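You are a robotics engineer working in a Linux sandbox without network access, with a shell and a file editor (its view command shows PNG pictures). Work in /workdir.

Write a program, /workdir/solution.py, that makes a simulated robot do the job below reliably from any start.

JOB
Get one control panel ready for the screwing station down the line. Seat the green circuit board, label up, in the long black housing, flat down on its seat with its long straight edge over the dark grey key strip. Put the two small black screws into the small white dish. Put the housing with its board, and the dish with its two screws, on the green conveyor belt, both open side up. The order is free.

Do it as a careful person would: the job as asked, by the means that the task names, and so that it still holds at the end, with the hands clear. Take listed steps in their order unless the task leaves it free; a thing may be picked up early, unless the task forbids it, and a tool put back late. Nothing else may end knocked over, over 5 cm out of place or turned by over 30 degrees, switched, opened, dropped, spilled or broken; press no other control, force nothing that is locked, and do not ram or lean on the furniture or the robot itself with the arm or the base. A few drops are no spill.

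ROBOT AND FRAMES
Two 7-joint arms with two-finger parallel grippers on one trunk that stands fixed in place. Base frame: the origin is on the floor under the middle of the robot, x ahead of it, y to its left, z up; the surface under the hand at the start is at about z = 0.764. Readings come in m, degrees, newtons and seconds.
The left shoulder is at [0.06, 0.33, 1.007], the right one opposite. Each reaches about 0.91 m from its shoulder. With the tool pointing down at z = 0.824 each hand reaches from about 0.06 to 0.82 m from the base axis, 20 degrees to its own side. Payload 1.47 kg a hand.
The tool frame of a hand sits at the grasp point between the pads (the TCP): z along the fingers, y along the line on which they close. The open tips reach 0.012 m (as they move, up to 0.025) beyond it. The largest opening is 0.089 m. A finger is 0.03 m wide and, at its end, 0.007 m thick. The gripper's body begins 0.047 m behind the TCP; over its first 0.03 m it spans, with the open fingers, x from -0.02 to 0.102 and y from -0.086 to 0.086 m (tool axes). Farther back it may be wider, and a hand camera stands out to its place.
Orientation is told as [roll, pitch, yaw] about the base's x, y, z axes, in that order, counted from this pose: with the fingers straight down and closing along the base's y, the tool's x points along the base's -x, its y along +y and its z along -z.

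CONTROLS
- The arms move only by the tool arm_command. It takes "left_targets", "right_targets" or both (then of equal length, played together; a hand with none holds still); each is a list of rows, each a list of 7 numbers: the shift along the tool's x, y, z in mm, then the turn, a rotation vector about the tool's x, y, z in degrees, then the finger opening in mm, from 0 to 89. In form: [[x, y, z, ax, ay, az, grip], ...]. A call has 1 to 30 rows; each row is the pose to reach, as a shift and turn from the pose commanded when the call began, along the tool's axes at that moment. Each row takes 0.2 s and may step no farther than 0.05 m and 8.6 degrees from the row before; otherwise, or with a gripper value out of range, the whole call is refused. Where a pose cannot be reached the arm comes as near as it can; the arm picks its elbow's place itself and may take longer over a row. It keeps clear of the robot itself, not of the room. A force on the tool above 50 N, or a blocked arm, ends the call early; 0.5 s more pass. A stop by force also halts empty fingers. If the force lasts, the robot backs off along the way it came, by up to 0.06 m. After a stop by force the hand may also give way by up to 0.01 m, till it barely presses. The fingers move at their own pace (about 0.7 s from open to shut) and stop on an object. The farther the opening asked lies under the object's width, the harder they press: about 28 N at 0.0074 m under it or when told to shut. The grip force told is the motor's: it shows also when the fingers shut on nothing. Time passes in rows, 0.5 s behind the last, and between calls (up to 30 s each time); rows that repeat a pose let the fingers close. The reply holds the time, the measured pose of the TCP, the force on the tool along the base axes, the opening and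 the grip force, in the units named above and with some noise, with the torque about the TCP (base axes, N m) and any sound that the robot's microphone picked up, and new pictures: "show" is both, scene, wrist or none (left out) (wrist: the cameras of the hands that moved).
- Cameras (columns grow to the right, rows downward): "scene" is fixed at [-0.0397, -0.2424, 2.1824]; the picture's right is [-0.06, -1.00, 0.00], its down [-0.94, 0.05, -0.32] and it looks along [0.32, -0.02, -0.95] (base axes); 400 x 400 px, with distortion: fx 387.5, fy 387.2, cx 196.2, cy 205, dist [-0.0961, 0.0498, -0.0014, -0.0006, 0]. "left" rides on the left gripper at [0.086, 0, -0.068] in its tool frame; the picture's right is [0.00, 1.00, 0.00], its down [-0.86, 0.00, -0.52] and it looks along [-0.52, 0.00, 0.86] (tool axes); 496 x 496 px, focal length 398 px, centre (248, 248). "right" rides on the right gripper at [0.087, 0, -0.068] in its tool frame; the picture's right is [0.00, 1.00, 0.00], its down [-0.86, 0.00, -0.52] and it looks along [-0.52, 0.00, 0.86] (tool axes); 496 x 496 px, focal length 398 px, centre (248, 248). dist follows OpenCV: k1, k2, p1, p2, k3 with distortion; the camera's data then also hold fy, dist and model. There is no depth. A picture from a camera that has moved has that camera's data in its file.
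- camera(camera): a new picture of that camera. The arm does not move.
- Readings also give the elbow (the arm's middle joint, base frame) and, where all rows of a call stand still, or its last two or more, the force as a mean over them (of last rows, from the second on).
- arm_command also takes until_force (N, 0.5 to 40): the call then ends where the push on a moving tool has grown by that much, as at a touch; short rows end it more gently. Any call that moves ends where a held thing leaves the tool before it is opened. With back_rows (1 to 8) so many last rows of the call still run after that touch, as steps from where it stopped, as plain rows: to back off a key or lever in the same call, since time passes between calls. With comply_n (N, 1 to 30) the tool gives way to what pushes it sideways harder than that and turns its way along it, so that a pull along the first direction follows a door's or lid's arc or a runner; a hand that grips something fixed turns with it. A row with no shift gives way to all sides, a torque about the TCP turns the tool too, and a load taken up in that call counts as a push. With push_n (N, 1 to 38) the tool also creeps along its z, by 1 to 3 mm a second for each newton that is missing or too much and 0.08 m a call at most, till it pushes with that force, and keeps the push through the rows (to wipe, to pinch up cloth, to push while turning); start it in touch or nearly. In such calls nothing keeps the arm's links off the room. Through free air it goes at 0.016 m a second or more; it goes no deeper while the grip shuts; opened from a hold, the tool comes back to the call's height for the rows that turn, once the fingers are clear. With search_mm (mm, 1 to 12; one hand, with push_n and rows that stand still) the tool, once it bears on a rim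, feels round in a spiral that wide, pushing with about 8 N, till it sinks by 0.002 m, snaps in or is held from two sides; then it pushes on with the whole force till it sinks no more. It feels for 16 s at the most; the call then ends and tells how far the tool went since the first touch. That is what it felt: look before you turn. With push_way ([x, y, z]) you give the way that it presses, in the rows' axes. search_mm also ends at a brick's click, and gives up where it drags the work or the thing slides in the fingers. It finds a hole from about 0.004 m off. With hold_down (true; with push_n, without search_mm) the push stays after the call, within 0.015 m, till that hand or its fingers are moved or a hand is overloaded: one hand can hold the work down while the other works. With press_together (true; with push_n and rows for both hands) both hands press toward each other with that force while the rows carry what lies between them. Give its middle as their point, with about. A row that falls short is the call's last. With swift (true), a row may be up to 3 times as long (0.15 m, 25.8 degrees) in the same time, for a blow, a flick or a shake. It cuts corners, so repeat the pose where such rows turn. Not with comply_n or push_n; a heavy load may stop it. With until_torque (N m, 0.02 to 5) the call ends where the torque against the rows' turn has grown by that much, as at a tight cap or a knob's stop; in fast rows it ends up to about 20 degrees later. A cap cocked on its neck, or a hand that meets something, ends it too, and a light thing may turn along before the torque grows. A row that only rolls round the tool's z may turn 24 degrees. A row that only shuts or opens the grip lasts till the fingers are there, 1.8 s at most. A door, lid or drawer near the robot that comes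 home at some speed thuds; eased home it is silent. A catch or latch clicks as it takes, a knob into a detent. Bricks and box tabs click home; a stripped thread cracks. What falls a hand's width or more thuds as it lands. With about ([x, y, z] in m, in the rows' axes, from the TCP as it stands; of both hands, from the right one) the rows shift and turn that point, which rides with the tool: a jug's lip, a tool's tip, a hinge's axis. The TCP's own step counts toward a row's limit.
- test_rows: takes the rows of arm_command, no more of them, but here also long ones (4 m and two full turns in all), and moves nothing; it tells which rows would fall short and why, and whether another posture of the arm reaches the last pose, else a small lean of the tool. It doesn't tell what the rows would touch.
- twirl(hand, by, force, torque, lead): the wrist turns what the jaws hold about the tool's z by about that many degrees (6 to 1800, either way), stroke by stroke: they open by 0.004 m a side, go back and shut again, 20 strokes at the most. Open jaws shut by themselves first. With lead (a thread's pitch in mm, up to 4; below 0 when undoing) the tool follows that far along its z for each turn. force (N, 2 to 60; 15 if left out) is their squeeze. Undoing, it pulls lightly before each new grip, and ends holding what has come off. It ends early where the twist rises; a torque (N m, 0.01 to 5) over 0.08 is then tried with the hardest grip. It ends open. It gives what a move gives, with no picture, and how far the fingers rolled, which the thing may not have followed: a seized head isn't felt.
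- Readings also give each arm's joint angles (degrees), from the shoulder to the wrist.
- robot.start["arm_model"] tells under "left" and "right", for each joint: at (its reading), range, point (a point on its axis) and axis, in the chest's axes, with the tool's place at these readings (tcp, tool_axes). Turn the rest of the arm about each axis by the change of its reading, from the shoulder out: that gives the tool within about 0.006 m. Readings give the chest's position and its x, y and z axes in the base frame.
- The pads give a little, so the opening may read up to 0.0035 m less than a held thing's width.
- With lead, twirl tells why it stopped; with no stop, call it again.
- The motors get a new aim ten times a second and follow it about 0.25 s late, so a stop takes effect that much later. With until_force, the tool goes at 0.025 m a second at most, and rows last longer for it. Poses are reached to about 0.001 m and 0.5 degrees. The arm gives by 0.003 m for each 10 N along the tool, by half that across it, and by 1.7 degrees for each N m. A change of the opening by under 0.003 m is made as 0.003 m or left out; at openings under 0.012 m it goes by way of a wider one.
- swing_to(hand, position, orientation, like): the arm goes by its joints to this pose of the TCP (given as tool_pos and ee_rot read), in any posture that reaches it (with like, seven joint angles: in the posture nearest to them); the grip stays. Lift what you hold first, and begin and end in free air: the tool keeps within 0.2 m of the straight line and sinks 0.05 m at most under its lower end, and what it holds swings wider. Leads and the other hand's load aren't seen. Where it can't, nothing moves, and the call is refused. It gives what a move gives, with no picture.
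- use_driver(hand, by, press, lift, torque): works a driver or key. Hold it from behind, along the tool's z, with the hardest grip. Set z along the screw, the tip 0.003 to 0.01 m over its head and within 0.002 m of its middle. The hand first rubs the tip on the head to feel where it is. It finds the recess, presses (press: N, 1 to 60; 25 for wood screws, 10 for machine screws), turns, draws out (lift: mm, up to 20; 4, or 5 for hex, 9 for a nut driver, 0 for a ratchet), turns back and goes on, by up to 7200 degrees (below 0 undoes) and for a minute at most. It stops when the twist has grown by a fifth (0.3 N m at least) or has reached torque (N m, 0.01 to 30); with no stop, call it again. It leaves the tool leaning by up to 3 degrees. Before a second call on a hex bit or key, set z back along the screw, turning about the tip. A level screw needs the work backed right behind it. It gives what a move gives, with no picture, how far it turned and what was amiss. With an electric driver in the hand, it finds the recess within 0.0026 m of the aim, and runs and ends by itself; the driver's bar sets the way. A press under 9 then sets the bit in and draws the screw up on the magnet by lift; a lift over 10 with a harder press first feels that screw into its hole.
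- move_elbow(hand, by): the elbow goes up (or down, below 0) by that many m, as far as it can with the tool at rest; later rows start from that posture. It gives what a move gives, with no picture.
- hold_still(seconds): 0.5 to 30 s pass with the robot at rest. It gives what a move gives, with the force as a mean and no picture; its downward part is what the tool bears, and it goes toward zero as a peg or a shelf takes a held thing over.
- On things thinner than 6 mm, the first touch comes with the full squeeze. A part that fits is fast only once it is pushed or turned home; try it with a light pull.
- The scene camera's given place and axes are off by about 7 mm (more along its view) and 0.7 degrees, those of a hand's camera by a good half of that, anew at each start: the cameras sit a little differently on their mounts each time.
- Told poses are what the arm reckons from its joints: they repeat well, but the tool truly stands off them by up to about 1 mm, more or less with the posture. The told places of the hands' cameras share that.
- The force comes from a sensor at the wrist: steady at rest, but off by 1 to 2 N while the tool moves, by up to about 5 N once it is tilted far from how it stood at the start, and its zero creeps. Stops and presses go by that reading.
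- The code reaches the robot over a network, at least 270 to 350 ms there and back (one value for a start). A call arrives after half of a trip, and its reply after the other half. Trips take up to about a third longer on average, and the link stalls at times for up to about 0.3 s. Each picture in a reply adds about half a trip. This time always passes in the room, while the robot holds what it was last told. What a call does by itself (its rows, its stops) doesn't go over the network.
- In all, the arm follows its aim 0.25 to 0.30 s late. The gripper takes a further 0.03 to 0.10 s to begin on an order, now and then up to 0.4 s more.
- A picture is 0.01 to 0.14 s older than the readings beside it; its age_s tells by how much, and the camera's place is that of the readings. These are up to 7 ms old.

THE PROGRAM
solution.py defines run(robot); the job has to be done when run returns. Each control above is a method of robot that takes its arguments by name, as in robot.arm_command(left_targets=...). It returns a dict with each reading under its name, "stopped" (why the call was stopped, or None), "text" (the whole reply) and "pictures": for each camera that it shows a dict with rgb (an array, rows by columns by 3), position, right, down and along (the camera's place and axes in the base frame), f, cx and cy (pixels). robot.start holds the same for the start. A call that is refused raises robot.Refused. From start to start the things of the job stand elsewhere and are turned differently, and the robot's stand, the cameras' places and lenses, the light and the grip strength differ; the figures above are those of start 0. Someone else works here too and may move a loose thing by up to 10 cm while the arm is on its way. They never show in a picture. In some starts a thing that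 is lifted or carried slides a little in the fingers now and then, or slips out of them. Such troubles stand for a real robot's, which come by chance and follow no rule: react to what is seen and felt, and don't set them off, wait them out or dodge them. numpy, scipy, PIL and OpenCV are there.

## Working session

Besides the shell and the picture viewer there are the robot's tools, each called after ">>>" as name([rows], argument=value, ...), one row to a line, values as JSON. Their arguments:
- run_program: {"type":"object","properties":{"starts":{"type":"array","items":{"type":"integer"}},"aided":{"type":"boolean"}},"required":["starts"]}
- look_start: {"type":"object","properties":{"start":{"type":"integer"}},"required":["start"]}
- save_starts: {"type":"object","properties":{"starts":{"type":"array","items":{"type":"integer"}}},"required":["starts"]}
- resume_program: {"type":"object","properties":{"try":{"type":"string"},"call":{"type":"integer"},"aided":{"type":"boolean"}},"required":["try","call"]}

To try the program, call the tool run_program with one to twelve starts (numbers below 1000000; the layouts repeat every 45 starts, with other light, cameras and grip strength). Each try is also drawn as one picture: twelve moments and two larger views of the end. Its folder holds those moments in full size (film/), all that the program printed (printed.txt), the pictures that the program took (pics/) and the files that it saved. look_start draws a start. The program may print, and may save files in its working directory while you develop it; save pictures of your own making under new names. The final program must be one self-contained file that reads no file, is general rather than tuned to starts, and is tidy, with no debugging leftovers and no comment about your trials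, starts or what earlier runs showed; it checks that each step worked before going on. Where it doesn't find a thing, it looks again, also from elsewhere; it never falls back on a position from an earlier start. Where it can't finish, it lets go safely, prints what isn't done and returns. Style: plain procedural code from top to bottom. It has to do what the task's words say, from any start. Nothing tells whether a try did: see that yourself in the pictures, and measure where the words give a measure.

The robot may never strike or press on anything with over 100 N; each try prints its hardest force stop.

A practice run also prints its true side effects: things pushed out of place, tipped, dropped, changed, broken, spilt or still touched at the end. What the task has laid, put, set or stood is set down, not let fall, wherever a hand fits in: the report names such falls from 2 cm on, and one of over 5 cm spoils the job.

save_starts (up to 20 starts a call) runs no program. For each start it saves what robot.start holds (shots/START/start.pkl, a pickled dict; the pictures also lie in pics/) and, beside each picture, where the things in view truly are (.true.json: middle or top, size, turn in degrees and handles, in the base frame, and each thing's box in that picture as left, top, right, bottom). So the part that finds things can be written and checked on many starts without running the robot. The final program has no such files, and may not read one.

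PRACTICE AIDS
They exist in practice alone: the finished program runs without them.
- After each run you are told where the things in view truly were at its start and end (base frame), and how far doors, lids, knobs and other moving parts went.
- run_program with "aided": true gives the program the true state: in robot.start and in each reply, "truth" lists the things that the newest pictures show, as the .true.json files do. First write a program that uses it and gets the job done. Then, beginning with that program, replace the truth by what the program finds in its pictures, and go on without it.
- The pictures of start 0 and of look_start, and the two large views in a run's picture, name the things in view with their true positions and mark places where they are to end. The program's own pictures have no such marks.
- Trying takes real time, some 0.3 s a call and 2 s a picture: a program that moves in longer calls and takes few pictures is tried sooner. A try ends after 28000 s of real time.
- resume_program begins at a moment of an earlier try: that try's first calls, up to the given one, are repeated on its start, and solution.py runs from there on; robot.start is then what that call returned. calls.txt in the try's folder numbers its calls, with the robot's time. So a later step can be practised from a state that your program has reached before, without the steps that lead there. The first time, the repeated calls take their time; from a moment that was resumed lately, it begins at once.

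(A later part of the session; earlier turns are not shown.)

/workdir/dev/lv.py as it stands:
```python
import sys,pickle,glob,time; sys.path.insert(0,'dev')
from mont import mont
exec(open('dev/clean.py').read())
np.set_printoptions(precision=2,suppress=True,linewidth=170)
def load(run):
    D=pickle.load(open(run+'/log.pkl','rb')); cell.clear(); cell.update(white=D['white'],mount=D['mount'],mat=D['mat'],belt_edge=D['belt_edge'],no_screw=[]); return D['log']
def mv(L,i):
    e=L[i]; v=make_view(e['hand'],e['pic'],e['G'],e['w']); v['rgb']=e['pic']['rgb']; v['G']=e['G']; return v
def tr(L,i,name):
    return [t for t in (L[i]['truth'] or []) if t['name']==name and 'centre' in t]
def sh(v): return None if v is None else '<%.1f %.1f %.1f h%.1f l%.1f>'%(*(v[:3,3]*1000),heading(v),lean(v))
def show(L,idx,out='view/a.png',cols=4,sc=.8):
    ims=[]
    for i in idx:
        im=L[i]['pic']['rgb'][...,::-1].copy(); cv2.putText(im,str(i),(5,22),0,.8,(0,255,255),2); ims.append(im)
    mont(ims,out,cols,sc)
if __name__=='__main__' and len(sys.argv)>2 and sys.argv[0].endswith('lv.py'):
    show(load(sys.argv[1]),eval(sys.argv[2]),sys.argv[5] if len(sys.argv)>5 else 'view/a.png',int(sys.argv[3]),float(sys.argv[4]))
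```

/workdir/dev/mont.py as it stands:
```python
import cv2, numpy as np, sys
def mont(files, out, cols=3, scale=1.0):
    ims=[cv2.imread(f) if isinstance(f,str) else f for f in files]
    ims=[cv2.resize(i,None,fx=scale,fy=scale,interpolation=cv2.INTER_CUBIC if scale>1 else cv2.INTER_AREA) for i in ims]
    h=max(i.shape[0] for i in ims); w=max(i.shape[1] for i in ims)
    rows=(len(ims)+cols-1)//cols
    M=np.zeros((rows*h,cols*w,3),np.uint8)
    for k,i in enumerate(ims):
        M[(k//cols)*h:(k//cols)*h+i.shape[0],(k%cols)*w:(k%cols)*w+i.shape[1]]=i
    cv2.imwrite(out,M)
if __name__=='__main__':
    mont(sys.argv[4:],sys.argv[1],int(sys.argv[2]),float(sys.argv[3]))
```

>>> run_program(starts=[21,24,25,27,28,29,30], aided=true)

```text
start 21: the program ran to its end; ended at 1233 s after 595 calls; force stops 1, the hardest at 50 N; side effects: panel housing was let fall 4 cm into its place; picture: runs/017_start21/film.png
truly, at the start (base frame, m): circuit board middle [0.564, 0.127, 0.765], turned -165.0 degrees; board seat top [0.421, -0.298, 0.772], turned -90.0 degrees; screw dish top [0.628, -0.317, 0.762], turned 110.0 degrees; small black screw middle [0.578, -0.351, 0.762], turned 47.0 degrees; panel housing middle [0.419, -0.299, 0.775], turned -90.0 degrees; conveyor belt middle [0.285, -0.836, 0.728], turned -90.0 degrees; screw dish middle [0.628, -0.317, 0.769], turned 110.0 degrees; screwdriver bit middle [0.466, -0.528, 0.771], turned to -0.0 degrees (shut 0.0, open 360.0); torque ring middle [0.499, -0.528, 0.771], turned to -0.0 degrees (shut -90.0, open 90.0); screwdriver trigger middle [0.558, -0.53, 0.795], turned to -0.0 degrees (shut 0.0, open 9.0); electric screwdriver middle [0.593, -0.528, 0.771], turned -90.0 degrees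; silicone key strip middle [0.44, -0.299, 0.767], turned -90.0 degrees; direction switch middle [0.665, -0.535, 0.791], slid to 0.005 (shut -0.005, open 0.005); broad dust brush middle [0.661, -0.09, 0.768], turned 92.0 degrees; silicone key strip middle [0.537, 0.217, 0.768], turned -2.0 degrees; lot card middle [0.416, 0.25, 0.761], turned -90.0 degrees
truly, at the end (base frame, m): circuit board middle [0.406, -0.349, 0.779], turned -91.0 degrees; board seat top [0.408, -0.35, 0.772], turned -89.0 degrees; screw dish top [0.407, -0.692, 0.766], turned 90.0 degrees; panel housing middle [0.406, -0.351, 0.775], turned -89.0 degrees; conveyor belt middle [0.285, -0.836, 0.728], turned -90.0 degrees; screw dish middle [0.407, -0.692, 0.773], turned 90.0 degrees; screwdriver bit middle [0.466, -0.528, 0.771], turned to -0.0 degrees (shut 0.0, open 360.0); torque ring middle [0.499, -0.528, 0.771], turned to -0.0 degrees (shut -90.0, open 90.0); screwdriver trigger middle [0.558, -0.53, 0.795], turned to -0.0 degrees (shut 0.0, open 9.0); lot card middle [0.416, 0.25, 0.761], turned -90.0 degrees; silicone key strip middle [0.427, -0.349, 0.767], turned -89.0 degrees; electric screwdriver middle [0.593, -0.528, 0.771], turned -90.0 degrees; silicone key strip middle [0.543, 0.283, 0.768], turned -3.0 degrees; silicone key strip middle [0.539, 0.261, 0.768], turned -3.0 degrees; key strip tray middle [0.54, 0.25, 0.771], turned -92.0 degrees; silicone key strip middle [0.543, 0.239, 0.768], turned -1.0 degrees
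truly, parts that move: screwdriver bit turns from 0 (shut) to 360 (open) degrees: -0 at the start, -0 to -0 on the way, -0 at the end; torque ring turns from -90 (shut) to 90 (open) degrees: -0 at the start, -0 to -0 on the way, -0 at the end; screwdriver trigger turns from 0 (shut) to 9 (open) degrees: -0 at the start, -0 to -0 on the way, -0 at the end; direction switch slides from -5 (shut) to 5 (open) mm: 5 at the start, 5 to 5 on the way, 5 at the end; test button slides from 0 (shut) to 4 (open) mm: -0 at the start, -0 to -0 on the way, -0 at the end; tester power switch turns from -12 (shut) to 12 (open) degrees: -12 at the start, -12 to -12 on the way, -12 at the end; tester lid turns from 0 (shut) to 100 (open) degrees: -0 at the start, -0 to -0 on the way, -0 at the end; screwdriver speed dial turns from -45 (shut) to 45 (open) degrees: 45 at the start, 45 to 45 on the way, 45 at the end
Setback: the fingers did not get hold of the board
Setback: the right hand was stopped in row 5 (right hand): the held thing left the tool; the commanded pose is now the measured one
Setback: the right hand was stopped in row 2 (right hand): the held thing left the tool; the commanded pose is now the measured one
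Setback: the housing is not where it was
Setback: the housing is not where it was
Setback: the fingers did not get hold of the screw
Setback: the housing is not where it was
Setback: the housing is not where it was
Setback: the housing is not where it was
Setback: the right hand was stopped in row 2 (right hand): the held thing left the tool; the commanded pose is now the measured one
Setback: the housing is not where it was
Setback: the board is not seated in the housing; the housing is not on the belt
Setback: the housing is not where it was
Setback: the right hand was stopped in row 2 (right hand): the held thing left the tool; the commanded pose is now the measured one
Setback: the housing is not where it was
Setback: the housing is not where it was
Not done: the board is not seated in the housing; the housing is not on the belt; the two screws are not in the dish
t 1232.5 pics 171

start 24: the program ran to its end; ended at 1125 s after 481 calls; force stops 0; side effects: none; picture: runs/017_start24/film.png
truly, at the start (base frame, m): circuit board middle [0.528, 0.089, 0.765], turned 7.0 degrees; board seat top [0.471, -0.248, 0.772], turned -90.0 degrees; screw dish top [0.595, -0.404, 0.762], turned -175.0 degrees; panel housing middle [0.469, -0.249, 0.775], turned -90.0 degrees; conveyor belt middle [0.335, -0.786, 0.728], turned -90.0 degrees; screw dish middle [0.595, -0.404, 0.769], turned -175.0 degrees; screwdriver bit middle [0.516, -0.478, 0.771], turned to -0.0 degrees (shut 0.0, open 360.0); torque ring middle [0.549, -0.478, 0.771], turned to -0.0 degrees (shut -90.0, open 90.0); screwdriver trigger middle [0.608, -0.48, 0.795], turned to -0.0 degrees (shut 0.0, open 9.0); electric screwdriver middle [0.643, -0.478, 0.771], turned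 -90.0 degrees; silicone key strip middle [0.49, -0.249, 0.767], turned -90.0 degrees; direction switch middle [0.715, -0.484, 0.791], slid to 0.005 (shut -0.005, open 0.005)
truly, at the end (base frame, m): circuit board middle [0.331, -0.709, 0.781], turned -90.0 degrees; board seat top [0.331, -0.71, 0.776], turned -90.0 degrees; screw dish top [0.458, -0.642, 0.766], turned 90.0 degrees; small black screw middle [0.674, 0.064, 0.762], turned -49.0 degrees; panel housing middle [0.329, -0.711, 0.779], turned -90.0 degrees; conveyor belt middle [0.335, -0.786, 0.728], turned -90.0 degrees; screw dish middle [0.458, -0.642, 0.773], turned 90.0 degrees; screwdriver bit middle [0.516, -0.478, 0.771], turned to -0.0 degrees (shut 0.0, open 360.0); lot card middle [0.466, 0.3, 0.761], turned -90.0 degrees; torque ring middle [0.549, -0.478, 0.771], turned to -0.0 degrees (shut -90.0, open 90.0); screwdriver trigger middle [0.608, -0.48, 0.795], turned to -0.0 degrees (shut 0.0, open 9.0); silicone key strip middle [0.593, 0.333, 0.768], turned -3.0 degrees; silicone key strip middle [0.589, 0.311, 0.768], turned -3.0 degrees; key strip tray middle [0.59, 0.3, 0.771], turned -92.0 degrees; silicone key strip middle [0.593, 0.289, 0.768], turned -1.0 degrees; electric screwdriver middle [0.643, -0.478, 0.771], turned -90.0 degrees
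truly, parts that move: screwdriver bit turns from 0 (shut) to 360 (open) degrees: -0 at the start, -0 to -0 on the way, -0 at the end; torque ring turns from -90 (shut) to 90 (open) degrees: -0 at the start, -0 to -0 on the way, -0 at the end; screwdriver trigger turns from 0 (shut) to 9 (open) degrees: -0 at the start, -0 to -0 on the way, -0 at the end; direction switch slides from -5 (shut) to 5 (open) mm: 5 at the start, 5 to 5 on the way, 5 at the end; tester power switch turns from -12 (shut) to 12 (open) degrees: -12 at the start, -12 to -12 on the way, -12 at the end; test button slides from 0 (shut) to 4 (open) mm: -0 at the start, -0 to -0 on the way, -0 at the end; tester lid turns from 0 (shut) to 100 (open) degrees: -0 at the start, -0 to -0 on the way, -0 at the end; screwdriver speed dial turns from -45 (shut) to 45 (open) degrees: 45 at the start, 45 to 45 on the way, 45 at the end
Setback: a screw is not where it was
Setback: a screw is not where it was
Setback: a screw is not where it was
Setback: a screw is not where it was
Setback: a screw is not where it was
Setback: the two screws are not in the dish
Setback: a screw is not where it was
Setback: a screw is not where it was
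Setback: a screw is not where it was
Setback: a screw is not where it was
Setback: a screw is not where it was
Setback: the two screws are not in the dish
Setback: a screw is not where it was
Setback: a screw is not where it was
Setback: a screw is not where it was
Setback: a screw is not where it was
Not done: the two screws are not in the dish
t 1124.6 pics 175

start 25: the program ran to its end; ended at 276 s after 137 calls; force stops 0; side effects: none; picture: runs/017_start25/film.png
truly, at the start (base frame, m): circuit board middle [0.472, -0.012, 0.765], turned 84.0 degrees; board seat top [0.421, -0.248, 0.772], turned -90.0 degrees; small black screw middle [0.586, -0.256, 0.762], turned 160.0 degrees; screw dish top [0.652, -0.303, 0.762], turned 66.0 degrees; panel housing middle [0.419, -0.249, 0.775], turned -90.0 degrees; conveyor belt middle [0.285, -0.786, 0.728], turned -90.0 degrees; screw dish middle [0.652, -0.303, 0.769], turned 66.0 degrees; screwdriver bit middle [0.466, -0.478, 0.771], turned to -0.0 degrees (shut 0.0, open 360.0); screwdriver trigger middle [0.558, -0.48, 0.795], turned to -0.0 degrees (shut 0.0, open 9.0); torque ring middle [0.499, -0.478, 0.771], turned to -0.0 degrees (shut -90.0, open 90.0); electric screwdriver middle [0.593, -0.478, 0.771], turned -90.0 degrees; direction switch middle [0.665, -0.485, 0.791], slid to 0.005 (shut -0.005, open 0.005); silicone key strip middle [0.44, -0.249, 0.767], turned -90.0 degrees; broad dust brush middle [0.661, -0.04, 0.768], turned 92.0 degrees
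truly, at the end (base frame, m): circuit board middle [0.285, -0.721, 0.781], turned -90.0 degrees; board seat top [0.285, -0.722, 0.776], turned -90.0 degrees; small black screw middle [0.413, -0.636, 0.77], turned -158.0 degrees; screw dish top [0.413, -0.652, 0.766], turned 90.0 degrees; panel housing middle [0.283, -0.723, 0.779], turned -90.0 degrees; conveyor belt middle [0.285, -0.786, 0.728], turned -90.0 degrees; screw dish middle [0.413, -0.652, 0.773], turned 90.0 degrees; screwdriver bit middle [0.466, -0.478, 0.771], turned to -0.0 degrees (shut 0.0, open 360.0); torque ring middle [0.499, -0.478, 0.771], turned to -0.0 degrees (shut -90.0, open 90.0); lot card middle [0.416, 0.3, 0.761], turned -90.0 degrees; screwdriver trigger middle [0.558, -0.48, 0.795], turned to -0.0 degrees (shut 0.0, open 9.0); silicone key strip middle [0.304, -0.723, 0.771], turned -90.0 degrees; silicone key strip middle [0.543, 0.333, 0.768], turned -3.0 degrees; silicone key strip middle [0.539, 0.311, 0.768], turned -3.0 degrees; electric screwdriver middle [0.593, -0.478, 0.771], turned -90.0 degrees; key strip tray middle [0.54, 0.3, 0.771], turned -92.0 degrees
truly, parts that move: screwdriver bit turns from 0 (shut) to 360 (open) degrees: -0 at the start, -0 to -0 on the way, -0 at the end; screwdriver trigger turns from 0 (shut) to 9 (open) degrees: -0 at the start, -0 to -0 on the way, -0 at the end; torque ring turns from -90 (shut) to 90 (open) degrees: -0 at the start, -0 to -0 on the way, -0 at the end; direction switch slides from -5 (shut) to 5 (open) mm: 5 at the start, 5 to 5 on the way, 5 at the end; tester power switch turns from -12 (shut) to 12 (open) degrees: -12 at the start, -12 to -12 on the way, -12 at the end; test button slides from 0 (shut) to 4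 (open) mm: -0 at the start, -0 to -0 on the way, -0 at the end; screwdriver speed dial turns from -45 (shut) to 45 (open) degrees: 45 at the start, 45 to 45 on the way, 45 at the end; supply power switch turns from -12 (shut) to 12 (open) degrees: 12 at the start, 12 to 12 on the way, 12 at the end
The panel and its screws are on the belt.
t 275.6 pics 32

start 27: the program ran to its end; ended at 282 s after 136 calls; force stops 0; side effects: none; picture: runs/017_start27/film.png
truly, at the start (base frame, m): circuit board middle [0.594, 0.092, 0.765], turned 178.0 degrees; board seat top [0.471, -0.248, 0.772], turned -90.0 degrees; small black screw middle [0.615, -0.203, 0.762], turned -44.0 degrees; screw dish top [0.579, -0.295, 0.762], turned 81.0 degrees; small black screw middle [0.633, -0.127, 0.762], turned 3.0 degrees; panel housing middle [0.469, -0.249, 0.775], turned -90.0 degrees; conveyor belt middle [0.335, -0.786, 0.728], turned -90.0 degrees; screw dish middle [0.579, -0.295, 0.769], turned 81.0 degrees; screwdriver bit middle [0.516, -0.478, 0.771], turned to -0.0 degrees (shut 0.0, open 360.0); broad dust brush middle [0.711, -0.04, 0.768], turned 92.0 degrees; silicone key strip middle [0.49, -0.249, 0.767], turned -90.0 degrees; torque ring middle [0.549, -0.478, 0.771], turned to -0.0 degrees (shut -90.0, open 90.0); screwdriver trigger middle [0.608, -0.48, 0.795], turned to -0.0 degrees (shut 0.0, open 9.0); silicone key strip middle [0.587, 0.267, 0.768], turned -2.0 degrees; lot card middle [0.466, 0.3, 0.761], turned -90.0 degrees; silicone key strip middle [0.593, 0.289, 0.768], turned -1.0 degrees
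truly, at the end (base frame, m): circuit board middle [0.328, -0.713, 0.781], turned -90.0 degrees; board seat top [0.328, -0.713, 0.776], turned -90.0 degrees; small black screw middle [0.458, -0.66, 0.77], turned 6.0 degrees; screw dish top [0.457, -0.643, 0.766], turned 90.0 degrees; small black screw middle [0.457, -0.629, 0.77], turned 5.0 degrees; panel housing middle [0.326, -0.714, 0.779], turned -90.0 degrees; conveyor belt middle [0.335, -0.786, 0.728], turned -90.0 degrees; screw dish middle [0.457, -0.643, 0.773], turned 90.0 degrees; silicone key strip middle [0.348, -0.714, 0.771], turned -90.0 degrees; screwdriver bit middle [0.516, -0.478, 0.771], turned to -0.0 degrees (shut 0.0, open 360.0); lot card middle [0.466, 0.3, 0.761], turned -90.0 degrees; torque ring middle [0.549, -0.478, 0.771], turned to -0.0 degrees (shut -90.0, open 90.0); screwdriver trigger middle [0.608, -0.48, 0.795], turned to -0.0 degrees (shut 0.0, open 9.0); silicone key strip middle [0.593, 0.333, 0.768], turned -3.0 degrees; silicone key strip middle [0.589, 0.311, 0.768], turned -3.0 degrees; key strip tray middle [0.59, 0.3, 0.771], turned -92.0 degrees
truly, parts that move: screwdriver bit turns from 0 (shut) to 360 (open) degrees: -0 at the start, -0 to -0 on the way, -0 at the end; torque ring turns from -90 (shut) to 90 (open) degrees: -0 at the start, -0 to -0 on the way, -0 at the end; screwdriver trigger turns from 0 (shut) to 9 (open) degrees: -0 at the start, -0 to -0 on the way, -0 at the end; tester power switch turns from -12 (shut) to 12 (open) degrees: -12 at the start, -12 to -12 on the way, -12 at the end; direction switch slides from -5 (shut) to 5 (open) mm: 5 at the start, 5 to 5 on the way, 5 at the end; screwdriver speed dial turns from -45 (shut) to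 45 (open) degrees: 45 at the start, 45 to 45 on the way, 45 at the end; supply power switch turns from -12 (shut) to 12 (open) degrees: 12 at the start, 12 to 12 on the way, 12 at the end; test button slides from 0 (shut) to 4 (open) mm: -0 at the start, -0 to -0 on the way, -0 at the end
The panel and its screws are on the belt.
t 281.6 pics 32

start 28: the program ran to its end; ended at 294 s after 145 calls; force stops 0; side effects: none; picture: runs/017_start28/film.png
truly, at the start (base frame, m): circuit board middle [0.391, -0.026, 0.765], turned -43.0 degrees; board seat top [0.371, -0.298, 0.772], turned -90.0 degrees; small black screw middle [0.496, -0.167, 0.762], turned 111.0 degrees; screw dish top [0.61, -0.371, 0.762], turned -108.0 degrees; small black screw middle [0.561, -0.074, 0.762], turned -145.0 degrees; panel housing middle [0.369, -0.299, 0.775], turned -90.0 degrees; conveyor belt middle [0.235, -0.836, 0.728], turned -90.0 degrees; screw dish middle [0.61, -0.371, 0.769], turned -108.0 degrees; broad dust brush middle [0.611, -0.09, 0.768], turned 92.0 degrees; silicone key strip middle [0.39, -0.299, 0.767], turned -90.0 degrees; screwdriver bit middle [0.416, -0.528, 0.771], turned to -0.0 degrees (shut 0.0, open 360.0); screwdriver trigger middle [0.508, -0.53, 0.795], turned to -0.0 degrees (shut 0.0, open 9.0); torque ring middle [0.449, -0.528, 0.771], turned to -0.0 degrees (shut -90.0, open 90.0); electric screwdriver middle [0.543, -0.528, 0.771], turned -90.0 degrees; tester power switch middle [0.751, 0.057, 0.808], turned to -12.0 degrees (shut -12.0, open 12.0); direction switch middle [0.615, -0.535, 0.791], slid to 0.005 (shut -0.005, open 0.005)
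truly, at the end (base frame, m): circuit board middle [0.227, -0.761, 0.781], turned -90.0 degrees; board seat top [0.228, -0.761, 0.776], turned -90.0 degrees; small black screw middle [0.354, -0.671, 0.77], turned -175.0 degrees; screw dish top [0.356, -0.69, 0.766], turned -90.0 degrees; small black screw middle [0.353, -0.702, 0.77], turned -3.0 degrees; panel housing middle [0.226, -0.762, 0.779], turned -90.0 degrees; conveyor belt middle [0.235, -0.836, 0.728], turned -90.0 degrees; screw dish middle [0.356, -0.69, 0.773], turned -90.0 degrees; screwdriver bit middle [0.416, -0.528, 0.771], turned to -0.0 degrees (shut 0.0, open 360.0); torque ring middle [0.449, -0.528, 0.771], turned to -0.0 degrees (shut -90.0, open 90.0); screwdriver trigger middle [0.508, -0.53, 0.795], turned to -0.0 degrees (shut 0.0, open 9.0); electric screwdriver middle [0.543, -0.528, 0.771], turned -90.0 degrees; lot card middle [0.366, 0.25, 0.761], turned -90.0 degrees; silicone key strip middle [0.493, 0.283, 0.768], turned -3.0 degrees; silicone key strip middle [0.489, 0.261, 0.768], turned -3.0 degrees; silicone key strip middle [0.247, -0.762, 0.771], turned -90.0 degrees
truly, parts that move: screwdriver bit turns from 0 (shut) to 360 (open) degrees: -0 at the start, -0 to -0 on the way, -0 at the end; screwdriver trigger turns from 0 (shut) to 9 (open) degrees: -0 at the start, -0 to -0 on the way, -0 at the end; torque ring turns from -90 (shut) to 90 (open) degrees: -0 at the start, -0 to -0 on the way, -0 at the end; tester power switch turns from -12 (shut) to 12 (open) degrees: -12 at the start, -12 to -12 on the way, -12 at the end; direction switch slides from -5 (shut) to 5 (open) mm: 5 at the start, 5 to 5 on the way, 5 at the end; tester lid turns from 0 (shut) to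 100 (open) degrees: -0 at the start, -0 to -0 on the way, -0 at the end; test button slides from 0 (shut) to 4 (open) mm: -0 at the start, -0 to -0 on the way, -0 at the end; screwdriver speed dial turns from -45 (shut) to 45 (open) degrees: 45 at the start, 45 to 45 on the way, 45 at the end
Setback: the edge of the belt is not in sight
The panel and its screws are on the belt.
t 294.1 pics 36

start 29: the program ran to its end; ended at 348 s after 170 calls; force stops 0; side effects: none; picture: runs/017_start29/film.png
truly, at the start (base frame, m): circuit board middle [0.437, 0.168, 0.765], turned -9.0 degrees; board seat top [0.421, -0.248, 0.772], turned -90.0 degrees; small black screw middle [0.467, -0.105, 0.762], turned 149.0 degrees; screw dish top [0.554, -0.104, 0.762], turned 25.0 degrees; small black screw middle [0.564, -0.365, 0.762], turned -28.0 degrees; panel housing middle [0.419, -0.249, 0.775], turned -90.0 degrees; conveyor belt middle [0.285, -0.786, 0.728], turned -90.0 degrees; screw dish middle [0.554, -0.104, 0.769], turned 25.0 degrees; screwdriver bit middle [0.466, -0.478, 0.771], turned to -0.0 degrees (shut 0.0, open 360.0); screwdriver trigger middle [0.558, -0.48, 0.795], turned to -0.0 degrees (shut 0.0, open 9.0); torque ring middle [0.499, -0.478, 0.771], turned to -0.0 degrees (shut -90.0, open 90.0); electric screwdriver middle [0.593, -0.478, 0.771], turned -90.0 degrees; silicone key strip middle [0.44, -0.249, 0.767], turned -90.0 degrees; direction switch middle [0.665, -0.485, 0.791], slid to 0.005 (shut -0.005, open 0.005); broad dust brush middle [0.661, -0.04, 0.768], turned 92.0 degrees; silicone key strip middle [0.537, 0.267, 0.768], turned -2.0 degrees
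truly, at the end (base frame, m): circuit board middle [0.283, -0.718, 0.781], turned -90.0 degrees; board seat top [0.283, -0.719, 0.776], turned -90.0 degrees; small black screw middle [0.411, -0.674, 0.77], turned -177.0 degrees; small black screw middle [0.412, -0.631, 0.77], turned 6.0 degrees; panel housing middle [0.281, -0.72, 0.779], turned -90.0 degrees; conveyor belt middle [0.285, -0.786, 0.728], turned -90.0 degrees; screw dish middle [0.41, -0.649, 0.773], turned 90.0 degrees; screwdriver bit middle [0.466, -0.478, 0.771], turned to -0.0 degrees (shut 0.0, open 360.0); torque ring middle [0.499, -0.478, 0.771], turned to -0.0 degrees (shut -90.0, open 90.0); lot card middle [0.416, 0.3, 0.761], turned -90.0 degrees; screwdriver trigger middle [0.558, -0.48, 0.795], turned to -0.0 degrees (shut 0.0, open 9.0); silicone key strip middle [0.302, -0.72, 0.771], turned -90.0 degrees; silicone key strip middle [0.543, 0.333, 0.768], turned -3.0 degrees; silicone key strip middle [0.539, 0.311, 0.768], turned -3.0 degrees; electric screwdriver middle [0.593, -0.478, 0.771], turned -90.0 degrees; key strip tray middle [0.54, 0.3, 0.771], turned -92.0 degrees
truly, parts that move: screwdriver bit turns from 0 (shut) to 360 (open) degrees: -0 at the start, -0 to -0 on the way, -0 at the end; screwdriver trigger turns from 0 (shut) to 9 (open) degrees: -0 at the start, -0 to -0 on the way, -0 at the end; torque ring turns from -90 (shut) to 90 (open) degrees: -0 at the start, -0 to -0 on the way, -0 at the end; direction switch slides from -5 (shut) to 5 (open) mm: 5 at the start, 5 to 5 on the way, 5 at the end; tester power switch turns from -12 (shut) to 12 (open) degrees: -12 at the start, -12 to -12 on the way, -12 at the end; test button slides from 0 (shut)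 to 4 (open) mm: -0 at the start, -0 to -0 on the way, -0 at the end; tester lid turns from 0 (shut) to 100 (open) degrees: -0 at the start, -0 to -0 on the way, -0 at the end; screwdriver speed dial turns from -45 (shut) to 45 (open) degrees: 45 at the start, 45 to 45 on the way, 45 at the end
Setback: the dish is not where it was
The panel and its screws are on the belt.
t 347.8 pics 43

start 30: the program ran to its end; ended at 273 s after 137 calls; force stops 0; side effects: none; picture: runs/017_start30/film.png
truly, at the start (base frame, m): circuit board middle [0.495, 0.125, 0.765], turned -105.0 degrees; board seat top [0.471, -0.248, 0.772], turned -90.0 degrees; small black screw middle [0.561, -0.143, 0.762], turned 143.0 degrees; screw dish top [0.689, -0.383, 0.762], turned -157.0 degrees; panel housing middle [0.469, -0.249, 0.775], turned -90.0 degrees; conveyor belt middle [0.335, -0.786, 0.728], turned -90.0 degrees; screw dish middle [0.689, -0.383, 0.769], turned -157.0 degrees; screwdriver bit middle [0.516, -0.478, 0.771], turned to -0.0 degrees (shut 0.0, open 360.0); torque ring middle [0.549, -0.478, 0.771], turned to -0.0 degrees (shut -90.0, open 90.0); screwdriver trigger middle [0.608, -0.48, 0.795], turned to -0.0 degrees (shut 0.0, open 9.0); silicone key strip middle [0.49, -0.249, 0.767], turned -90.0 degrees; electric screwdriver middle [0.643, -0.478, 0.771], turned -90.0 degrees; broad dust brush middle [0.711, -0.04, 0.768], turned 92.0 degrees; direction switch middle [0.715, -0.484, 0.791], slid to 0.005 (shut -0.005, open 0.005); silicone key strip middle [0.587, 0.267, 0.768], turned -2.0 degrees; lot card middle [0.466, 0.3, 0.761], turned -90.0 degrees
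truly, at the end (base frame, m): circuit board middle [0.334, -0.718, 0.781], turned -90.0 degrees; board seat top [0.333, -0.719, 0.776], turned -90.0 degrees; small black screw middle [0.461, -0.661, 0.77], turned 177.0 degrees; screw dish top [0.46, -0.647, 0.766], turned -90.0 degrees; panel housing middle [0.331, -0.72, 0.779], turned -90.0 degrees; conveyor belt middle [0.335, -0.786, 0.728], turned -90.0 degrees; screw dish middle [0.46, -0.647, 0.773], turned -90.0 degrees; silicone key strip middle [0.352, -0.72, 0.771], turned -90.0 degrees; screwdriver bit middle [0.516, -0.478, 0.771], turned to -0.0 degrees (shut 0.0, open 360.0); lot card middle [0.466, 0.3, 0.761], turned -90.0 degrees; torque ring middle [0.549, -0.478, 0.771], turned to -0.0 degrees (shut -90.0, open 90.0); screwdriver trigger middle [0.608, -0.48, 0.795], turned to -0.0 degrees (shut 0.0, open 9.0); silicone key strip middle [0.593, 0.333, 0.768], turned -3.0 degrees; silicone key strip middle [0.589, 0.311, 0.768], turned -3.0 degrees; key strip tray middle [0.59, 0.3, 0.771], turned -92.0 degrees; silicone key strip middle [0.593, 0.289, 0.768], turned -1.0 degrees
truly, parts that move: screwdriver bit turns from 0 (shut) to 360 (open) degrees: -0 at the start, -0 to -0 on the way, -0 at the end; torque ring turns from -90 (shut) to 90 (open) degrees: -0 at the start, -0 to -0 on the way, -0 at the end; screwdriver trigger turns from 0 (shut) to 9 (open) degrees: -0 at the start, -0 to -0 on the way, -0 at the end; direction switch slides from -5 (shut) to 5 (open) mm: 5 at the start, 5 to 5 on the way, 5 at the end; tester power switch turns from -12 (shut) to 12 (open) degrees: -12 at the start, -12 to -12 on the way, -12 at the end; test button slides from 0 (shut) to 4 (open)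 mm: -0 at the start, -0 to -0 on the way, -0 at the end; screwdriver speed dial turns from -45 (shut) to 45 (open) degrees: 45 at the start, 45 to 45 on the way, 45 at the end; supply power switch turns from -12 (shut) to 12 (open) degrees: 12 at the start, 12 to 12 on the way, 12 at the end
The panel and its screws are on the belt.
t 273.0 pics 32
```

```bash
cd /workdir && R=runs/017_start21; n=$(grep -n ">> survey 4" $R/trace.txt | cut -d: -f1); head -n $n $R/trace.txt | grep -vE "spot_screws|>> carry|fit_part|find_|spot_dish|grip right 89" | awk '/>> pick_board/{p=1} />> survey/{p=0; print} /SEAT|loose_sc/{print} p&&!/SEAT/' | cut -c1-170 | sed 's/(right hand): //' | head -90
```

```text
   6.7 >> survey 0
  37.0    loose_screws -> [<576.8 -349.7 760.0 h141.5 l0.0> <666.2 -442.1 760.0 h117.5 l0.0>]
  37.0 >> pick_board right <564.0 132.0 760.0 h-76.0 l0.0>
  45.6    grip right 22 21.6 0.1
  53.1    PIC 7 right <513.6 124.4 858.6 h-75.6 l0.0> w21.6 [ 48  40  -4  78   3  62 119]
  53.1    spot_board -> <563.3 128.7 760.0 h-76.0 l0.0>
  58.8    touch stopped in row 7 the force on the tool changed [-0.5 -0.1  1.1]
  58.8    lower right <513.2 120.3 788.6 h-75.5 l0.0> 0.003 -> 0.2
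  59.9 >> take right board <563.4 128.1 760.0 h-75.5 l0.0> 0 4.5 10
  61.3    grip right 0 0.0 22.5
  62.8    grip right 22 22.1 0.1
  62.8 !! take Setback('the fingers did not get hold of the board')
  62.8 !! pick_board Setback('the fingers did not get hold of the board')
  62.8 !! seat_board Setback('the fingers did not get hold of the board')
  70.0 >> survey 1
 102.6    loose_screws -> [<576.0 -348.5 760.0 h144.1 l0.0> <666.6 -441.9 760.0 h115.7 l0.0>]
 102.6 >> pick_board right <480.0 142.0 760.0 h-84.0 l0.0>
 109.5    grip right 22 21.6 0.0
 117.2    PIC 15 right <429.6 142.6 858.4 h-84.3 l0.3> w21.6 [ 54  31  -3  92   2  57 135]
 117.2    spot_board -> <479.8 143.5 760.0 h-84.0 l0.0>
 122.7    touch stopped in row 7 the force on the tool changed [-0.1 -0.1  0.8]
 122.7    lower right <429.9 142.8 788.6 h-84.4 l0.0> 0.003 -> 0.4
 123.8 >> take right board <480.6 142.8 760.0 h-84.4 l0.0> 0 4.5 10
 125.2    grip right 0 6.7 28.0
 127.6    PIC 16 right <430.4 142.8 832.0 h-84.3 l0.1> w6.7 [ 54  33  -3  94   2  53 135]
 134.1    PIC 17 right <400.5 -346.5 830.7 h-0.5 l0.9> w6.7 [ 21 -11 -24 153  -7  38   3]
 140.3    touch stopped in row 9 the force on the tool changed [0.1 0.2 0.4]
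 140.3    lower right <413.9 -348.5 801.7 h-0.1 l0.5> 0.004 -> 0.477
 141.4    PIC 18 right <415.1 -348.5 802.2 h-0.0 l0.4> w6.7 [ 22  -3 -25 152  -3  32  -1]
 141.4    SEAT [ 2.58  0.02 12.19  0.39 -0.5   0.03] 25 True
 141.4 >> release right
 143.4    grip right 22 22.1 0.1
 145.1 >> inspect_panel {..} <418.4 -296.5 760.1 h-0.2 l0.3>
 151.1    PIC 19 right <437.6 -294.8 926.0 h5.4 l9.0> w88.8 [  5 -21   0 147   0  44   0]
 155.1    PIC 20 right <425.4 -315.4 926.0 h-69.7 l8.9> w88.8 [ 21 -19 -14 144 -16  54  87]
 160.8    PIC 21 right <421.6 -277.0 926.0 h80.4 l9.1> w88.8 [-14 -20  17 144  18  55 -89]
 160.8    spot_board -> <419.9 -296.2 772.0 h-0.2 l0.0>
 160.8    spot_housing -> <421.4 -296.6 760.0 h-0.2 l0.0>
 160.8    SEAT [ 2.17 -0.11 11.87  0.12 -0.51 -0.02] 152 True
 160.8 >> ship_housing {..}
 167.1    PIC 22 right <445.0 -293.9 929.7 h5.4 l9.0> w88.8 [  5 -20   0 146   0  45   0]
 168.8    grip right 82 81.9 0.1
 174.2    PIC 23 right <417.8 -296.2 844.2 h-89.8 l0.2> w81.9 [ -7  -9  13 149   3  40  93]
 178.6    lower right <418.5 -296.4 784.0 h-90.2 l0.2> 0 -> 0.387
 179.7    PIC 24 right <418.4 -296.5 784.4 h-90.3 l0.1> w81.9 [ -8   1  13 152  -1  28  96]
 179.7 >> take right housing <418.4 -296.5 760.0 h-0.2 l0.2> 50 65 74
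 181.4    grip right 50 69.6 28.0
 185.7    STOP stopped in row 5 the held thing left the tool; the commanded pose is now the measured one
 185.7 !! carry Setback('the right hand was stopped in row 5 the held thing left the tool; the commanded pose is now the measured one')
 185.7 !! ship_housing Setback('the right hand was stopped in row 5 the held thing left the tool; the commanded pose is now the measured one')
 185.7 >> put_back right
 187.1    grip right 82 81.9 0.0
 192.8 >> survey 2
 221.5    SEAT [ 2.   -0.24 12.83 -2.78 -1.66  0.02] 153 False
 221.5    loose_screws -> [<576.6 -349.5 760.0 h142.1 l0.0> <666.0 -442.0 760.0 h117.5 l0.0>]
 221.5 >> pick_board right <406.8 -352.8 772.7 h0.1 l3.6>
 228.3    grip right 22 21.6 0.0
 233.4    PIC 32 right <398.3 -398.2 874.1 h0.2 l3.6> w21.6 [ 18 -20 -29 152 -17  45   3]
 233.4    spot_board -> <406.8 -352.8 772.7 h0.1 l0.0>
 238.7    touch stopped in row 6 the force on the tool changed [0.2 0.  0.2]
 238.7    lower right <401.2 -401.9 803.6 h0.1 l3.2> 0.003 -> 0.408
 239.7 >> take right board <406.9 -352.9 772.7 h0.1 l3.2> 0 4.5 10
 241.2    grip right 0 6.7 28.0
 242.8    STOP stopped in row 2 the held thing left the tool; the commanded pose is now the measured one
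 242.8 !! carry Setback('the right hand was stopped in row 2 the held thing left the tool; the commanded pose is now the measured one')
 242.8 !! pick_board Setback('the right hand was stopped in row 2 the held thing left the tool; the commanded pose is now the measured one')
 242.8 !! seat_board Setback('the right hand was stopped in row 2 the held thing left the tool; the commanded pose is now the measured one')
 242.8 >> put_back right
 244.5    grip right 22 22.1 0.0
 249.7 >> survey 3
 278.9    SEAT [ 1.98 -0.3  13.03 -2.78 -1.79  0.05] 153 False
 278.9    loose_screws -> [<609.2 339.0 760.0 h169.1 l0.0> <576.7 -349.3 760.0 h143.2 l0.0> <666.1 -441.6 760.0 h116.8 l0.0>]
 278.9 >> pick_board right <406.5 -355.0 772.9 h0.0 l3.6>
 285.7    grip right 22 21.6 0.0
 290.9    PIC 40 right <397.8 -401.1 873.8 h0.1 l3.9> w21.6 [ 18 -20 -29 152 -18  44   3]
 290.9    spot_board -> <406.5 -355.0 772.9 h0.0 l0.0>
 296.2    touch stopped in row 7 the force on the tool changed [ 0.3 -0.1 -0.1]
 296.2    lower right <400.6 -404.1 803.7 h0.1 l3.3> 0.003 -> 0.286
 297.3 >> take right board <406.5 -355.1 772.8 h0.1 l3.3> 0 4.5 10
 299.0    grip right 0 6.7 27.3
 301.3    PIC 41 right <402.0 -405.8 831.5 h0.2 l0.4> w6.7 [ 19 -11 -33 152  -9  37  -6]
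 303.8    PIC 42 right <389.3 -406.4 831.3 h-0.1 l0.3> w6.7 [ 18 -13 -32 154 -12  38  -4]
 303.8 !! seat_board Setback('the housing is not where it was')
 303.8 >> put_back right
 307.9    touch stopped in row 9 the force on the tool changed [-0.1  0.6  0. ]
 307.9    lower right <401.4 -405.6 804.9 h0.3 l0.2> 0.02 -> 0.3
 307.9 >> release right
 309.4    grip right 22 22.1 0.1
 316.5 >> survey 4
```

```bash
cd /workdir && R=runs/017_start21; awk '$1>=249 && $1<=304' $R/trace.txt | grep -E "fit_part|spot_housing|inspect_panel|PIC (3[7-9]|4[0-2])" | cut -c1-130; grep -nE "force on the tool (is|rose|above|was)|STOP|SOUND" $R/trace.txt | cut -c1-200; python dev/lv.py $R '[29,37,41,42]' 2 1; cat dev/tt.py
```

```text
 264.8    spot_housing -> <412.0 -362.0 760.0 h-2.0 l0.0>
 264.8 >> inspect_panel {..} <412.0 -362.0 760.0 h-2.0 l0.0>
 269.3    PIC 37 right <434.9 -364.3 925.5 h-5.1 l7.9> w88.8 [ -5 -21   0 147   0  46   0]
 273.2    PIC 38 right <415.6 -384.8 926.1 h-79.9 l7.6> w88.8 [  6 -20 -11 144 -14  54  84]
 278.9    PIC 39 right <420.1 -340.4 925.9 h69.8 l7.8> w88.8 [-21 -20  15 144  16  55 -86]
 278.9    fit_part -> [<406.5 -355.0 772.9 h0.0 l3.6> 200]
 278.9    spot_housing -> <407.7 -357.3 760.0 h-0.0 l0.0>
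 278.9    fit_part -> [<404.6 -354.8 760.1 h-0.1 l0.1> 15]
 278.9    fit_part -> [<404.6 -354.8 760.0 h-0.1 l0.2> 17]
 278.9    fit_part -> [<404.5 -354.8 760.1 h-0.1 l0.3> 17]
 278.9    fit_part -> [<402.9 -360.3 758.3 h177.4 l2.9> 2]
 278.9    fit_part -> [<404.6 -354.8 760.1 h-0.1 l0.2> 17]
 278.9    fit_part -> [<405.7 -358.8 758.6 h179.5 l0.2> 1]
 278.9    fit_part -> [<413.8 -358.3 758.6 h-0.0 l0.3> 1]
 278.9    fit_part -> [<417.3 -355.1 760.4 h-180.0 l4.0> 7]
 278.9    fit_part -> [<406.6 -355.0 773.0 h0.0 l3.4> 153]
 290.9    PIC 40 right <397.8 -401.1 873.8 h0.1 l3.9> w21.6 [ 18 -20 -29 152 -18  44   3]
 290.9    fit_part -> [<406.5 -355.1 772.8 h0.1 l3.3> 59]
 301.3    PIC 41 right <402.0 -405.8 831.5 h0.2 l0.4> w6.7 [ 19 -11 -33 152  -9  37  -6]
 301.3    fit_part -> [<407.2 -353.7 801.6 h0.1 l0.3> 36]
 303.8    PIC 42 right <389.3 -406.4 831.3 h-0.1 l0.3> w6.7 [ 18 -13 -32 154 -12  38  -4]
 303.8    fit_part -> [<394.9 -354.7 801.4 h-0.3 l0.3> 36]
 303.8    fit_part -> [<404.6 -354.8 760.0 h-0.1 l0.2> 0]
150: 185.7    STOP stopped in row 5 (right hand): the held thing left the tool; the commanded pose is now the measured one
197: 242.8    STOP stopped in row 2 (right hand): the held thing left the tool; the commanded pose is now the measured one
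361: 445.3    STOP stopped in row 1 (right hand): the force on the tool passed its limit at 50 N (the readings are from after the stop); the commanded pose is now the measured one
574: 718.0    STOP stopped in row 2 (right hand): the held thing left the tool; the commanded pose is now the measured one
876:1087.9    STOP stopped in row 2 (right hand): the held thing left the tool; the commanded pose is now the measured one
exec(open('dev/lv.py').read())
for run in sys.argv[1:]:
    L=load(run); last={}; print('==',run)
    for i,e in enumerate(L):
        for n in ('circuit board','panel housing','screw dish','small black screw'):
            for t in tr(L,i,n):
                k=(n,*t['centre'])
                if not any(k[0]==q[0] and np.linalg.norm(np.subtract(k[1:],q[1:]))<.0035 for q in last) and e['w']>12 or (n=='x'): print(' ',i,'t%.0f'%e['t'],n[-7:],t['centre'],t['yaw'],t['tilt']); last[k]=1
```

View /workdir/view/a.png

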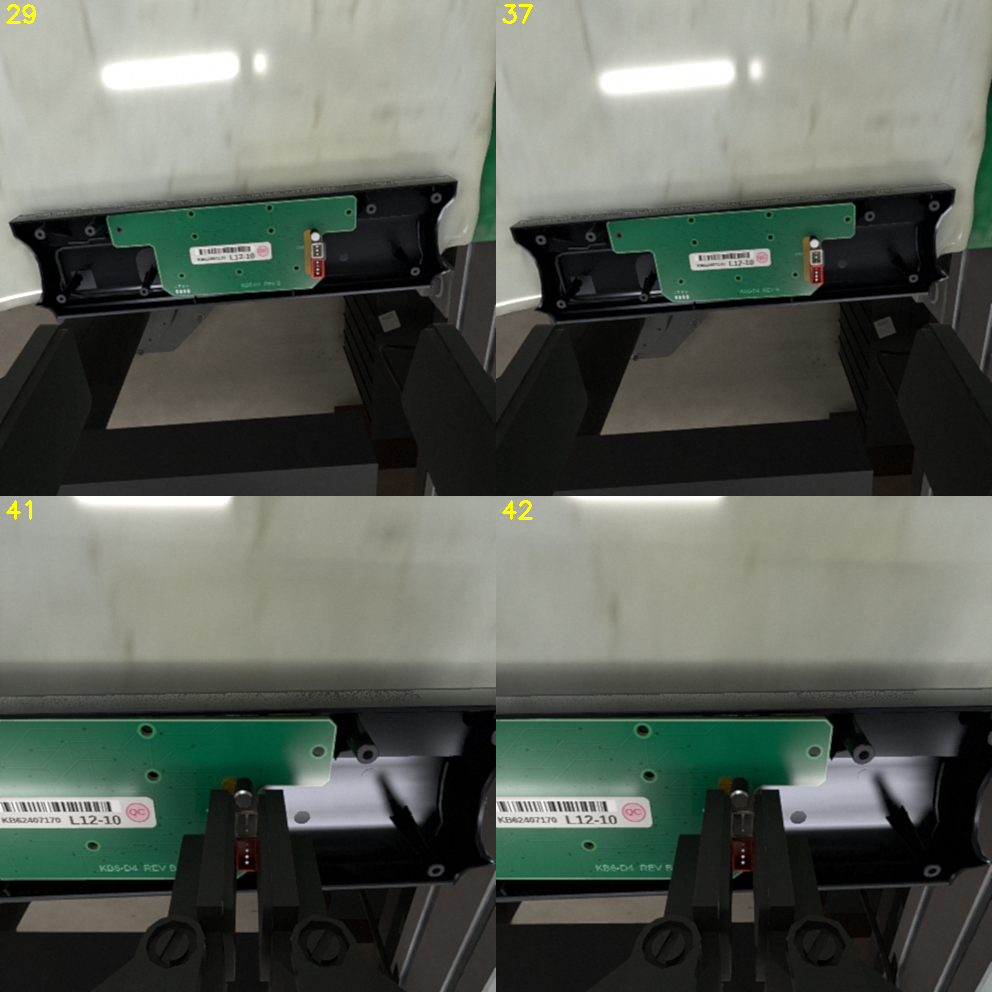

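```bash
cd /workdir && R=runs/017_start21; python - <<'E'
exec(open('dev/lv.py').read().split("if __name__")[0])
L=load('runs/017_start21')
for i in (19,29,37,41,42,47,60,100,170):
    print(i,[(t['name'][:7],t.get('centre',t.get('top')),t['yaw'],t.get('tilt'),t.get('foot_top_z')) for t in L[i]['truth'] if t['name'] in('circuit board','panel housing') or (t['name']=='silicone key strip' and t['centre'][1]<0)])
E
awk '$1>=420 && $1<=450' $R/trace.txt | grep -vE "fit_part|spot_screws" | cut -c1-170 | tail -22; grep -h "SEAT" runs/01[37]_*/trace.txt | grep True | awk '$NF=="True" && $(NF-1)>100' | cut -c10-70 | head -30 | awk 'NR%2'
```

```text
19 [('circuit', [0.421, -0.298, 0.777], -90.0, 0, [0.772, 0.783]), ('panel h', [0.419, -0.299, 0.775], -90.0, 0, [0.76, 0.79]), ('silicon', [0.44, -0.299, 0.767], -90.0, 0, [0.762, 0.771])]
29 [('circuit', [0.407, -0.354, 0.778], -90.0, 3, [0.769, 0.787]), ('panel h', [0.405, -0.355, 0.775], -90.0, 0, [0.76, 0.79]), ('silicon', [0.426, -0.355, 0.767], -90.0, 0, [0.762, 0.771])]
37 [('circuit', [0.407, -0.356, 0.778], -90.0, 3, [0.769, 0.787]), ('panel h', [0.405, -0.357, 0.775], -90.0, 0, [0.76, 0.79]), ('silicon', [0.426, -0.357, 0.767], -90.0, 0, [0.762, 0.771])]
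41 [('circuit', [0.407, -0.355, 0.807], -90.0, 1, [0.801, 0.813]), ('panel h', [0.405, -0.356, 0.804], -90.0, 3, [0.781, 0.826]), ('silicon', [0.426, -0.356, 0.795], -90.0, 3, [0.787, 0.802])]
42 [('circuit', [0.395, -0.356, 0.806], -90.0, 1, [0.8, 0.812]), ('panel h', [0.393, -0.357, 0.803], -90.0, 3, [0.782, 0.824]), ('silicon', [0.414, -0.357, 0.794], -90.0, 3, [0.787, 0.801])]
47 [('circuit', [0.407, -0.355, 0.778], -90.0, 3, [0.769, 0.787]), ('panel h', [0.405, -0.356, 0.775], -90.0, 0, [0.76, 0.79]), ('silicon', [0.426, -0.356, 0.767], -90.0, 0, [0.762, 0.771])]
60 [('circuit', [0.407, -0.354, 0.778], -90.0, 2, [0.77, 0.787]), ('panel h', [0.406, -0.356, 0.775], -89.0, 0, [0.76, 0.79]), ('silicon', [0.427, -0.355, 0.767], -89.0, 0, [0.762, 0.771])]
100 [('circuit', [0.408, -0.352, 0.779], -91.0, 3, [0.77, 0.788]), ('panel h', [0.408, -0.353, 0.775], -89.0, 0, [0.76, 0.79]), ('silicon', [0.429, -0.353, 0.767], -89.0, 0, [0.762, 0.771])]
170 [('circuit', [0.397, -0.351, 0.806], -89.0, 1, [0.8, 0.811]), ('panel h', [0.397, -0.352, 0.798], -87.0, 5, [0.772, 0.825]), ('silicon', [0.418, -0.349, 0.79], -87.0, 5, [0.78, 0.8])]
 428.7    PIC 60 right <588.0 -317.9 927.1 h1.6 l31.0> w88.8 [ -4  -1   5 139  -1  11   0]
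 428.7    spot_dish -> <628.2 -315.6 760.0 h21.0 l0.0>
 428.7    screws_in -> []
 432.6    PIC 61 right <538.0 -348.5 927.5 h-2.0 l31.1> w88.8 [ 39 -13 -45 147 -31  13  23]
 432.6 >> pick_screw right <577.3 -349.6 760.0 h141.2 l0.0> <577.3 -349.6 784.7 h-68.8 l0.0> <628.0 -315.7 759.7 h20.2 l0.0>
 434.8    grip right 18 17.6 0.1
 439.3    PIC 62 right <577.4 -350.0 834.5 h-68.7 l0.1> w17.6 [ -2  19   0 116   0  45  66]
 443.9    touch stopped in row 12 (right hand): the force on the tool change [0.5 0.3 0.1]
 443.9    lower right <576.6 -349.0 784.7 h-68.8 l0.0> 0.005 -> 0.6
 443.9 >> take right screw <577.3 -349.6 760.0 h141.2 l0.0> 0 1.8 12
 445.3    STOP stopped in row 1 (right hand): the force on the tool passed its limit at 50 N (the readings are from after the stop); the commanded pose is now the measure
 445.3    grip right 0 0.0 22.1
 446.8    grip right 18 17.9 0.1
 446.8 !! take Setback('the fingers did not get hold of the screw')
 446.8 !! pick_screw Setback('the fingers did not get hold of the screw')
 446.8 !! fill_dish Setback('the fingers did not get hold of the screw')
 SEAT [ 2.14  0.89 11.37 -0.25 -0.48  0.  ] 146 True
 SEAT [ 1.7   0.21 12.   -0.11 -0.1   0.35] 148 True
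 SEAT [ 1.95  0.65 12.21 -0.22 -1.22 -0.1 ] 139 True
 SEAT [ 2.23  1.25 11.25 -0.59 -0.13  0.07] 134 True
 SEAT [ 1.53  0.35 11.77 -0.18  0.4  -0.02] 153 True
 SEAT [ 1.52  0.32 11.84 -0.22 -0.    0.29] 150 True
 SEAT [ 1.6   0.32 11.61 -0.23 -0.17  0.3 ] 151 True
 SEAT [ 1.71  0.22 11.91 -0.1   0.02  0.26] 150 True
 SEAT [ 1.69  0.28 11.74 -0.16 -0.36  0.29] 150 True
 SEAT [ 2.2   0.82 11.91 -0.14  0.28 -0.32] 148 True
 SEAT [ 2.29  0.97 11.76 -0.14 -0.29 -0.34] 149 True
 SEAT [ 2.24  1.02 11.64 -0.26  0.09 -0.31] 149 True
 SEAT [ 2.29  1.06 11.77 -0.23 -0.3  -0.33] 148 True
 SEAT [ 2.13  1.   11.37 -0.28  0.07 -0.31] 149 True
 SEAT [ 2.32  0.99 11.68 -0.08 -0.53 -0.32] 149 True
```

```bash
cd /workdir && R=runs/017_start21; awk '$1>=446' $R/trace.txt | grep -E "loose_screws|>> pick_screw|grip right 0|screws_in" | cut -c1-150 | head -14; echo; R=runs/017_start24; awk '/>> bring_screw/{n++} n==1' $R/trace.txt | grep -vE "fit_part" | cut -c1-170 | head -12; grep -B6 -m1 ">> bring_screw" $R/trace.txt | cut -c1-150; grep -m3 loose_screws $R/trace.txt
```

```text
 484.9    loose_screws -> [<573.3 -353.7 760.0 h153.5 l0.0> <666.3 -441.9 760.0 h116.0 l0.0>]
 506.9    grip right 0 7.2 27.8
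 555.3    loose_screws -> [<573.9 -354.5 760.0 h149.9 l0.0> <666.0 -441.7 760.0 h117.7 l0.0>]
 576.9    grip right 0 7.2 28.1
 624.4    loose_screws -> [<607.7 339.6 760.0 h156.6 l0.0> <573.9 -354.4 760.0 h149.9 l0.0> <666.0 -441.8 760.0 h118.8 l0.0>]
 646.0    grip right 0 7.2 27.6
 695.1    loose_screws -> [<573.1 -353.9 760.0 h149.8 l0.0> <666.2 -442.0 760.0 h114.9 l0.0>]
 716.7    grip right 0 6.7 27.5
 755.0    loose_screws -> [<573.9 -354.4 760.0 h150.3 l0.0> <666.1 -441.8 760.0 h117.0 l0.0>]
 777.1    grip right 0 6.7 28.2
 823.6    loose_screws -> [<573.2 -353.9 760.0 h152.5 l0.0> <666.6 -442.1 760.0 h116.2 l0.0>]
 834.2    screws_in -> []
 838.1 >> pick_screw right <574.4 -354.7 760.0 h148.3 l0.0> <574.4 -354.7 784.7 h-31.7 l0.0> <627.9 -315.6 759.7 h20.2 l0.0>
 850.8    grip right 0 5.1 26.4

 142.5 >> bring_screw_nearer {..} {view} <674.9 61.7 760.0 h64.8 l0.0>
 146.0 >> pick_screw left <674.9 61.7 760.0 h64.8 l0.0> <664.3 64.5 784.7 h-15.2 l0.0> <594.5 -406.7 759.4 h-84.7 l0.0>
 148.7    grip left 18 18.4 0.1
 154.4    PIC 19 left <663.9 65.4 835.2 h-14.9 l0.3> w18.4 [24 46  0 73  0 62  8]
 154.4    spot_screws -> []
 154.4 !! pick_screw Setback('a screw is not where it was')
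 154.4 !! bring_screw_nearer Setback('a screw is not where it was')
 154.4 !! fill_dish Setback('a screw is not where it was')
 157.9    grip left 89 88.8 0.1
 161.2 >> survey 1
 166.0    PIC 20 right <541.3 80.1 1037.6 h-0.0 l31.2> w88.8 [ 56  15 -10  96 -26  50  60]
 170.4    PIC 21 right <542.0 -140.3 1037.5 h-0.1 l31.1> w88.8 [ 28 -11  -3 128 -23  37  40]
 137.1    fit_part -> [<594.5 -406.7 759.4 h-84.7 l0.0> 28]
 137.1    fit_part -> [<594.5 -406.7 759.4 h-84.7 l0.0> 28]
 137.1    spot_screws -> []
 137.1    screws_in -> []
 142.5    PIC 18 right <641.2 41.2 927.2 h32.5 l31.1> w88.8 [ 62  31 -33  99  33  26 -22]
 142.5    spot_screws -> [[<674.9 61.7 760.0 h64.8 l0.0> 28.8]]
 142.5 >> bring_screw_nearer {..} {view} <674.9 61.7 760.0 h64.8 l0.0>
  37.5    loose_screws -> [<673.7 62.4 760.0 h59.5 l0.0> <577.8 95.6 760.0 h95.9 l0.0> <620.5 -326.4 760.0 h90.5 l0.0>]
 191.2    loose_screws -> [<674.4 61.5 760.0 h62.2 l0.0> <620.5 -326.9 760.0 h90.2 l0.0>]
 249.9    loose_screws -> [<674.6 61.7 760.0 h59.0 l0.0> <620.0 -325.7 760.0 h91.1 l0.0>]
```

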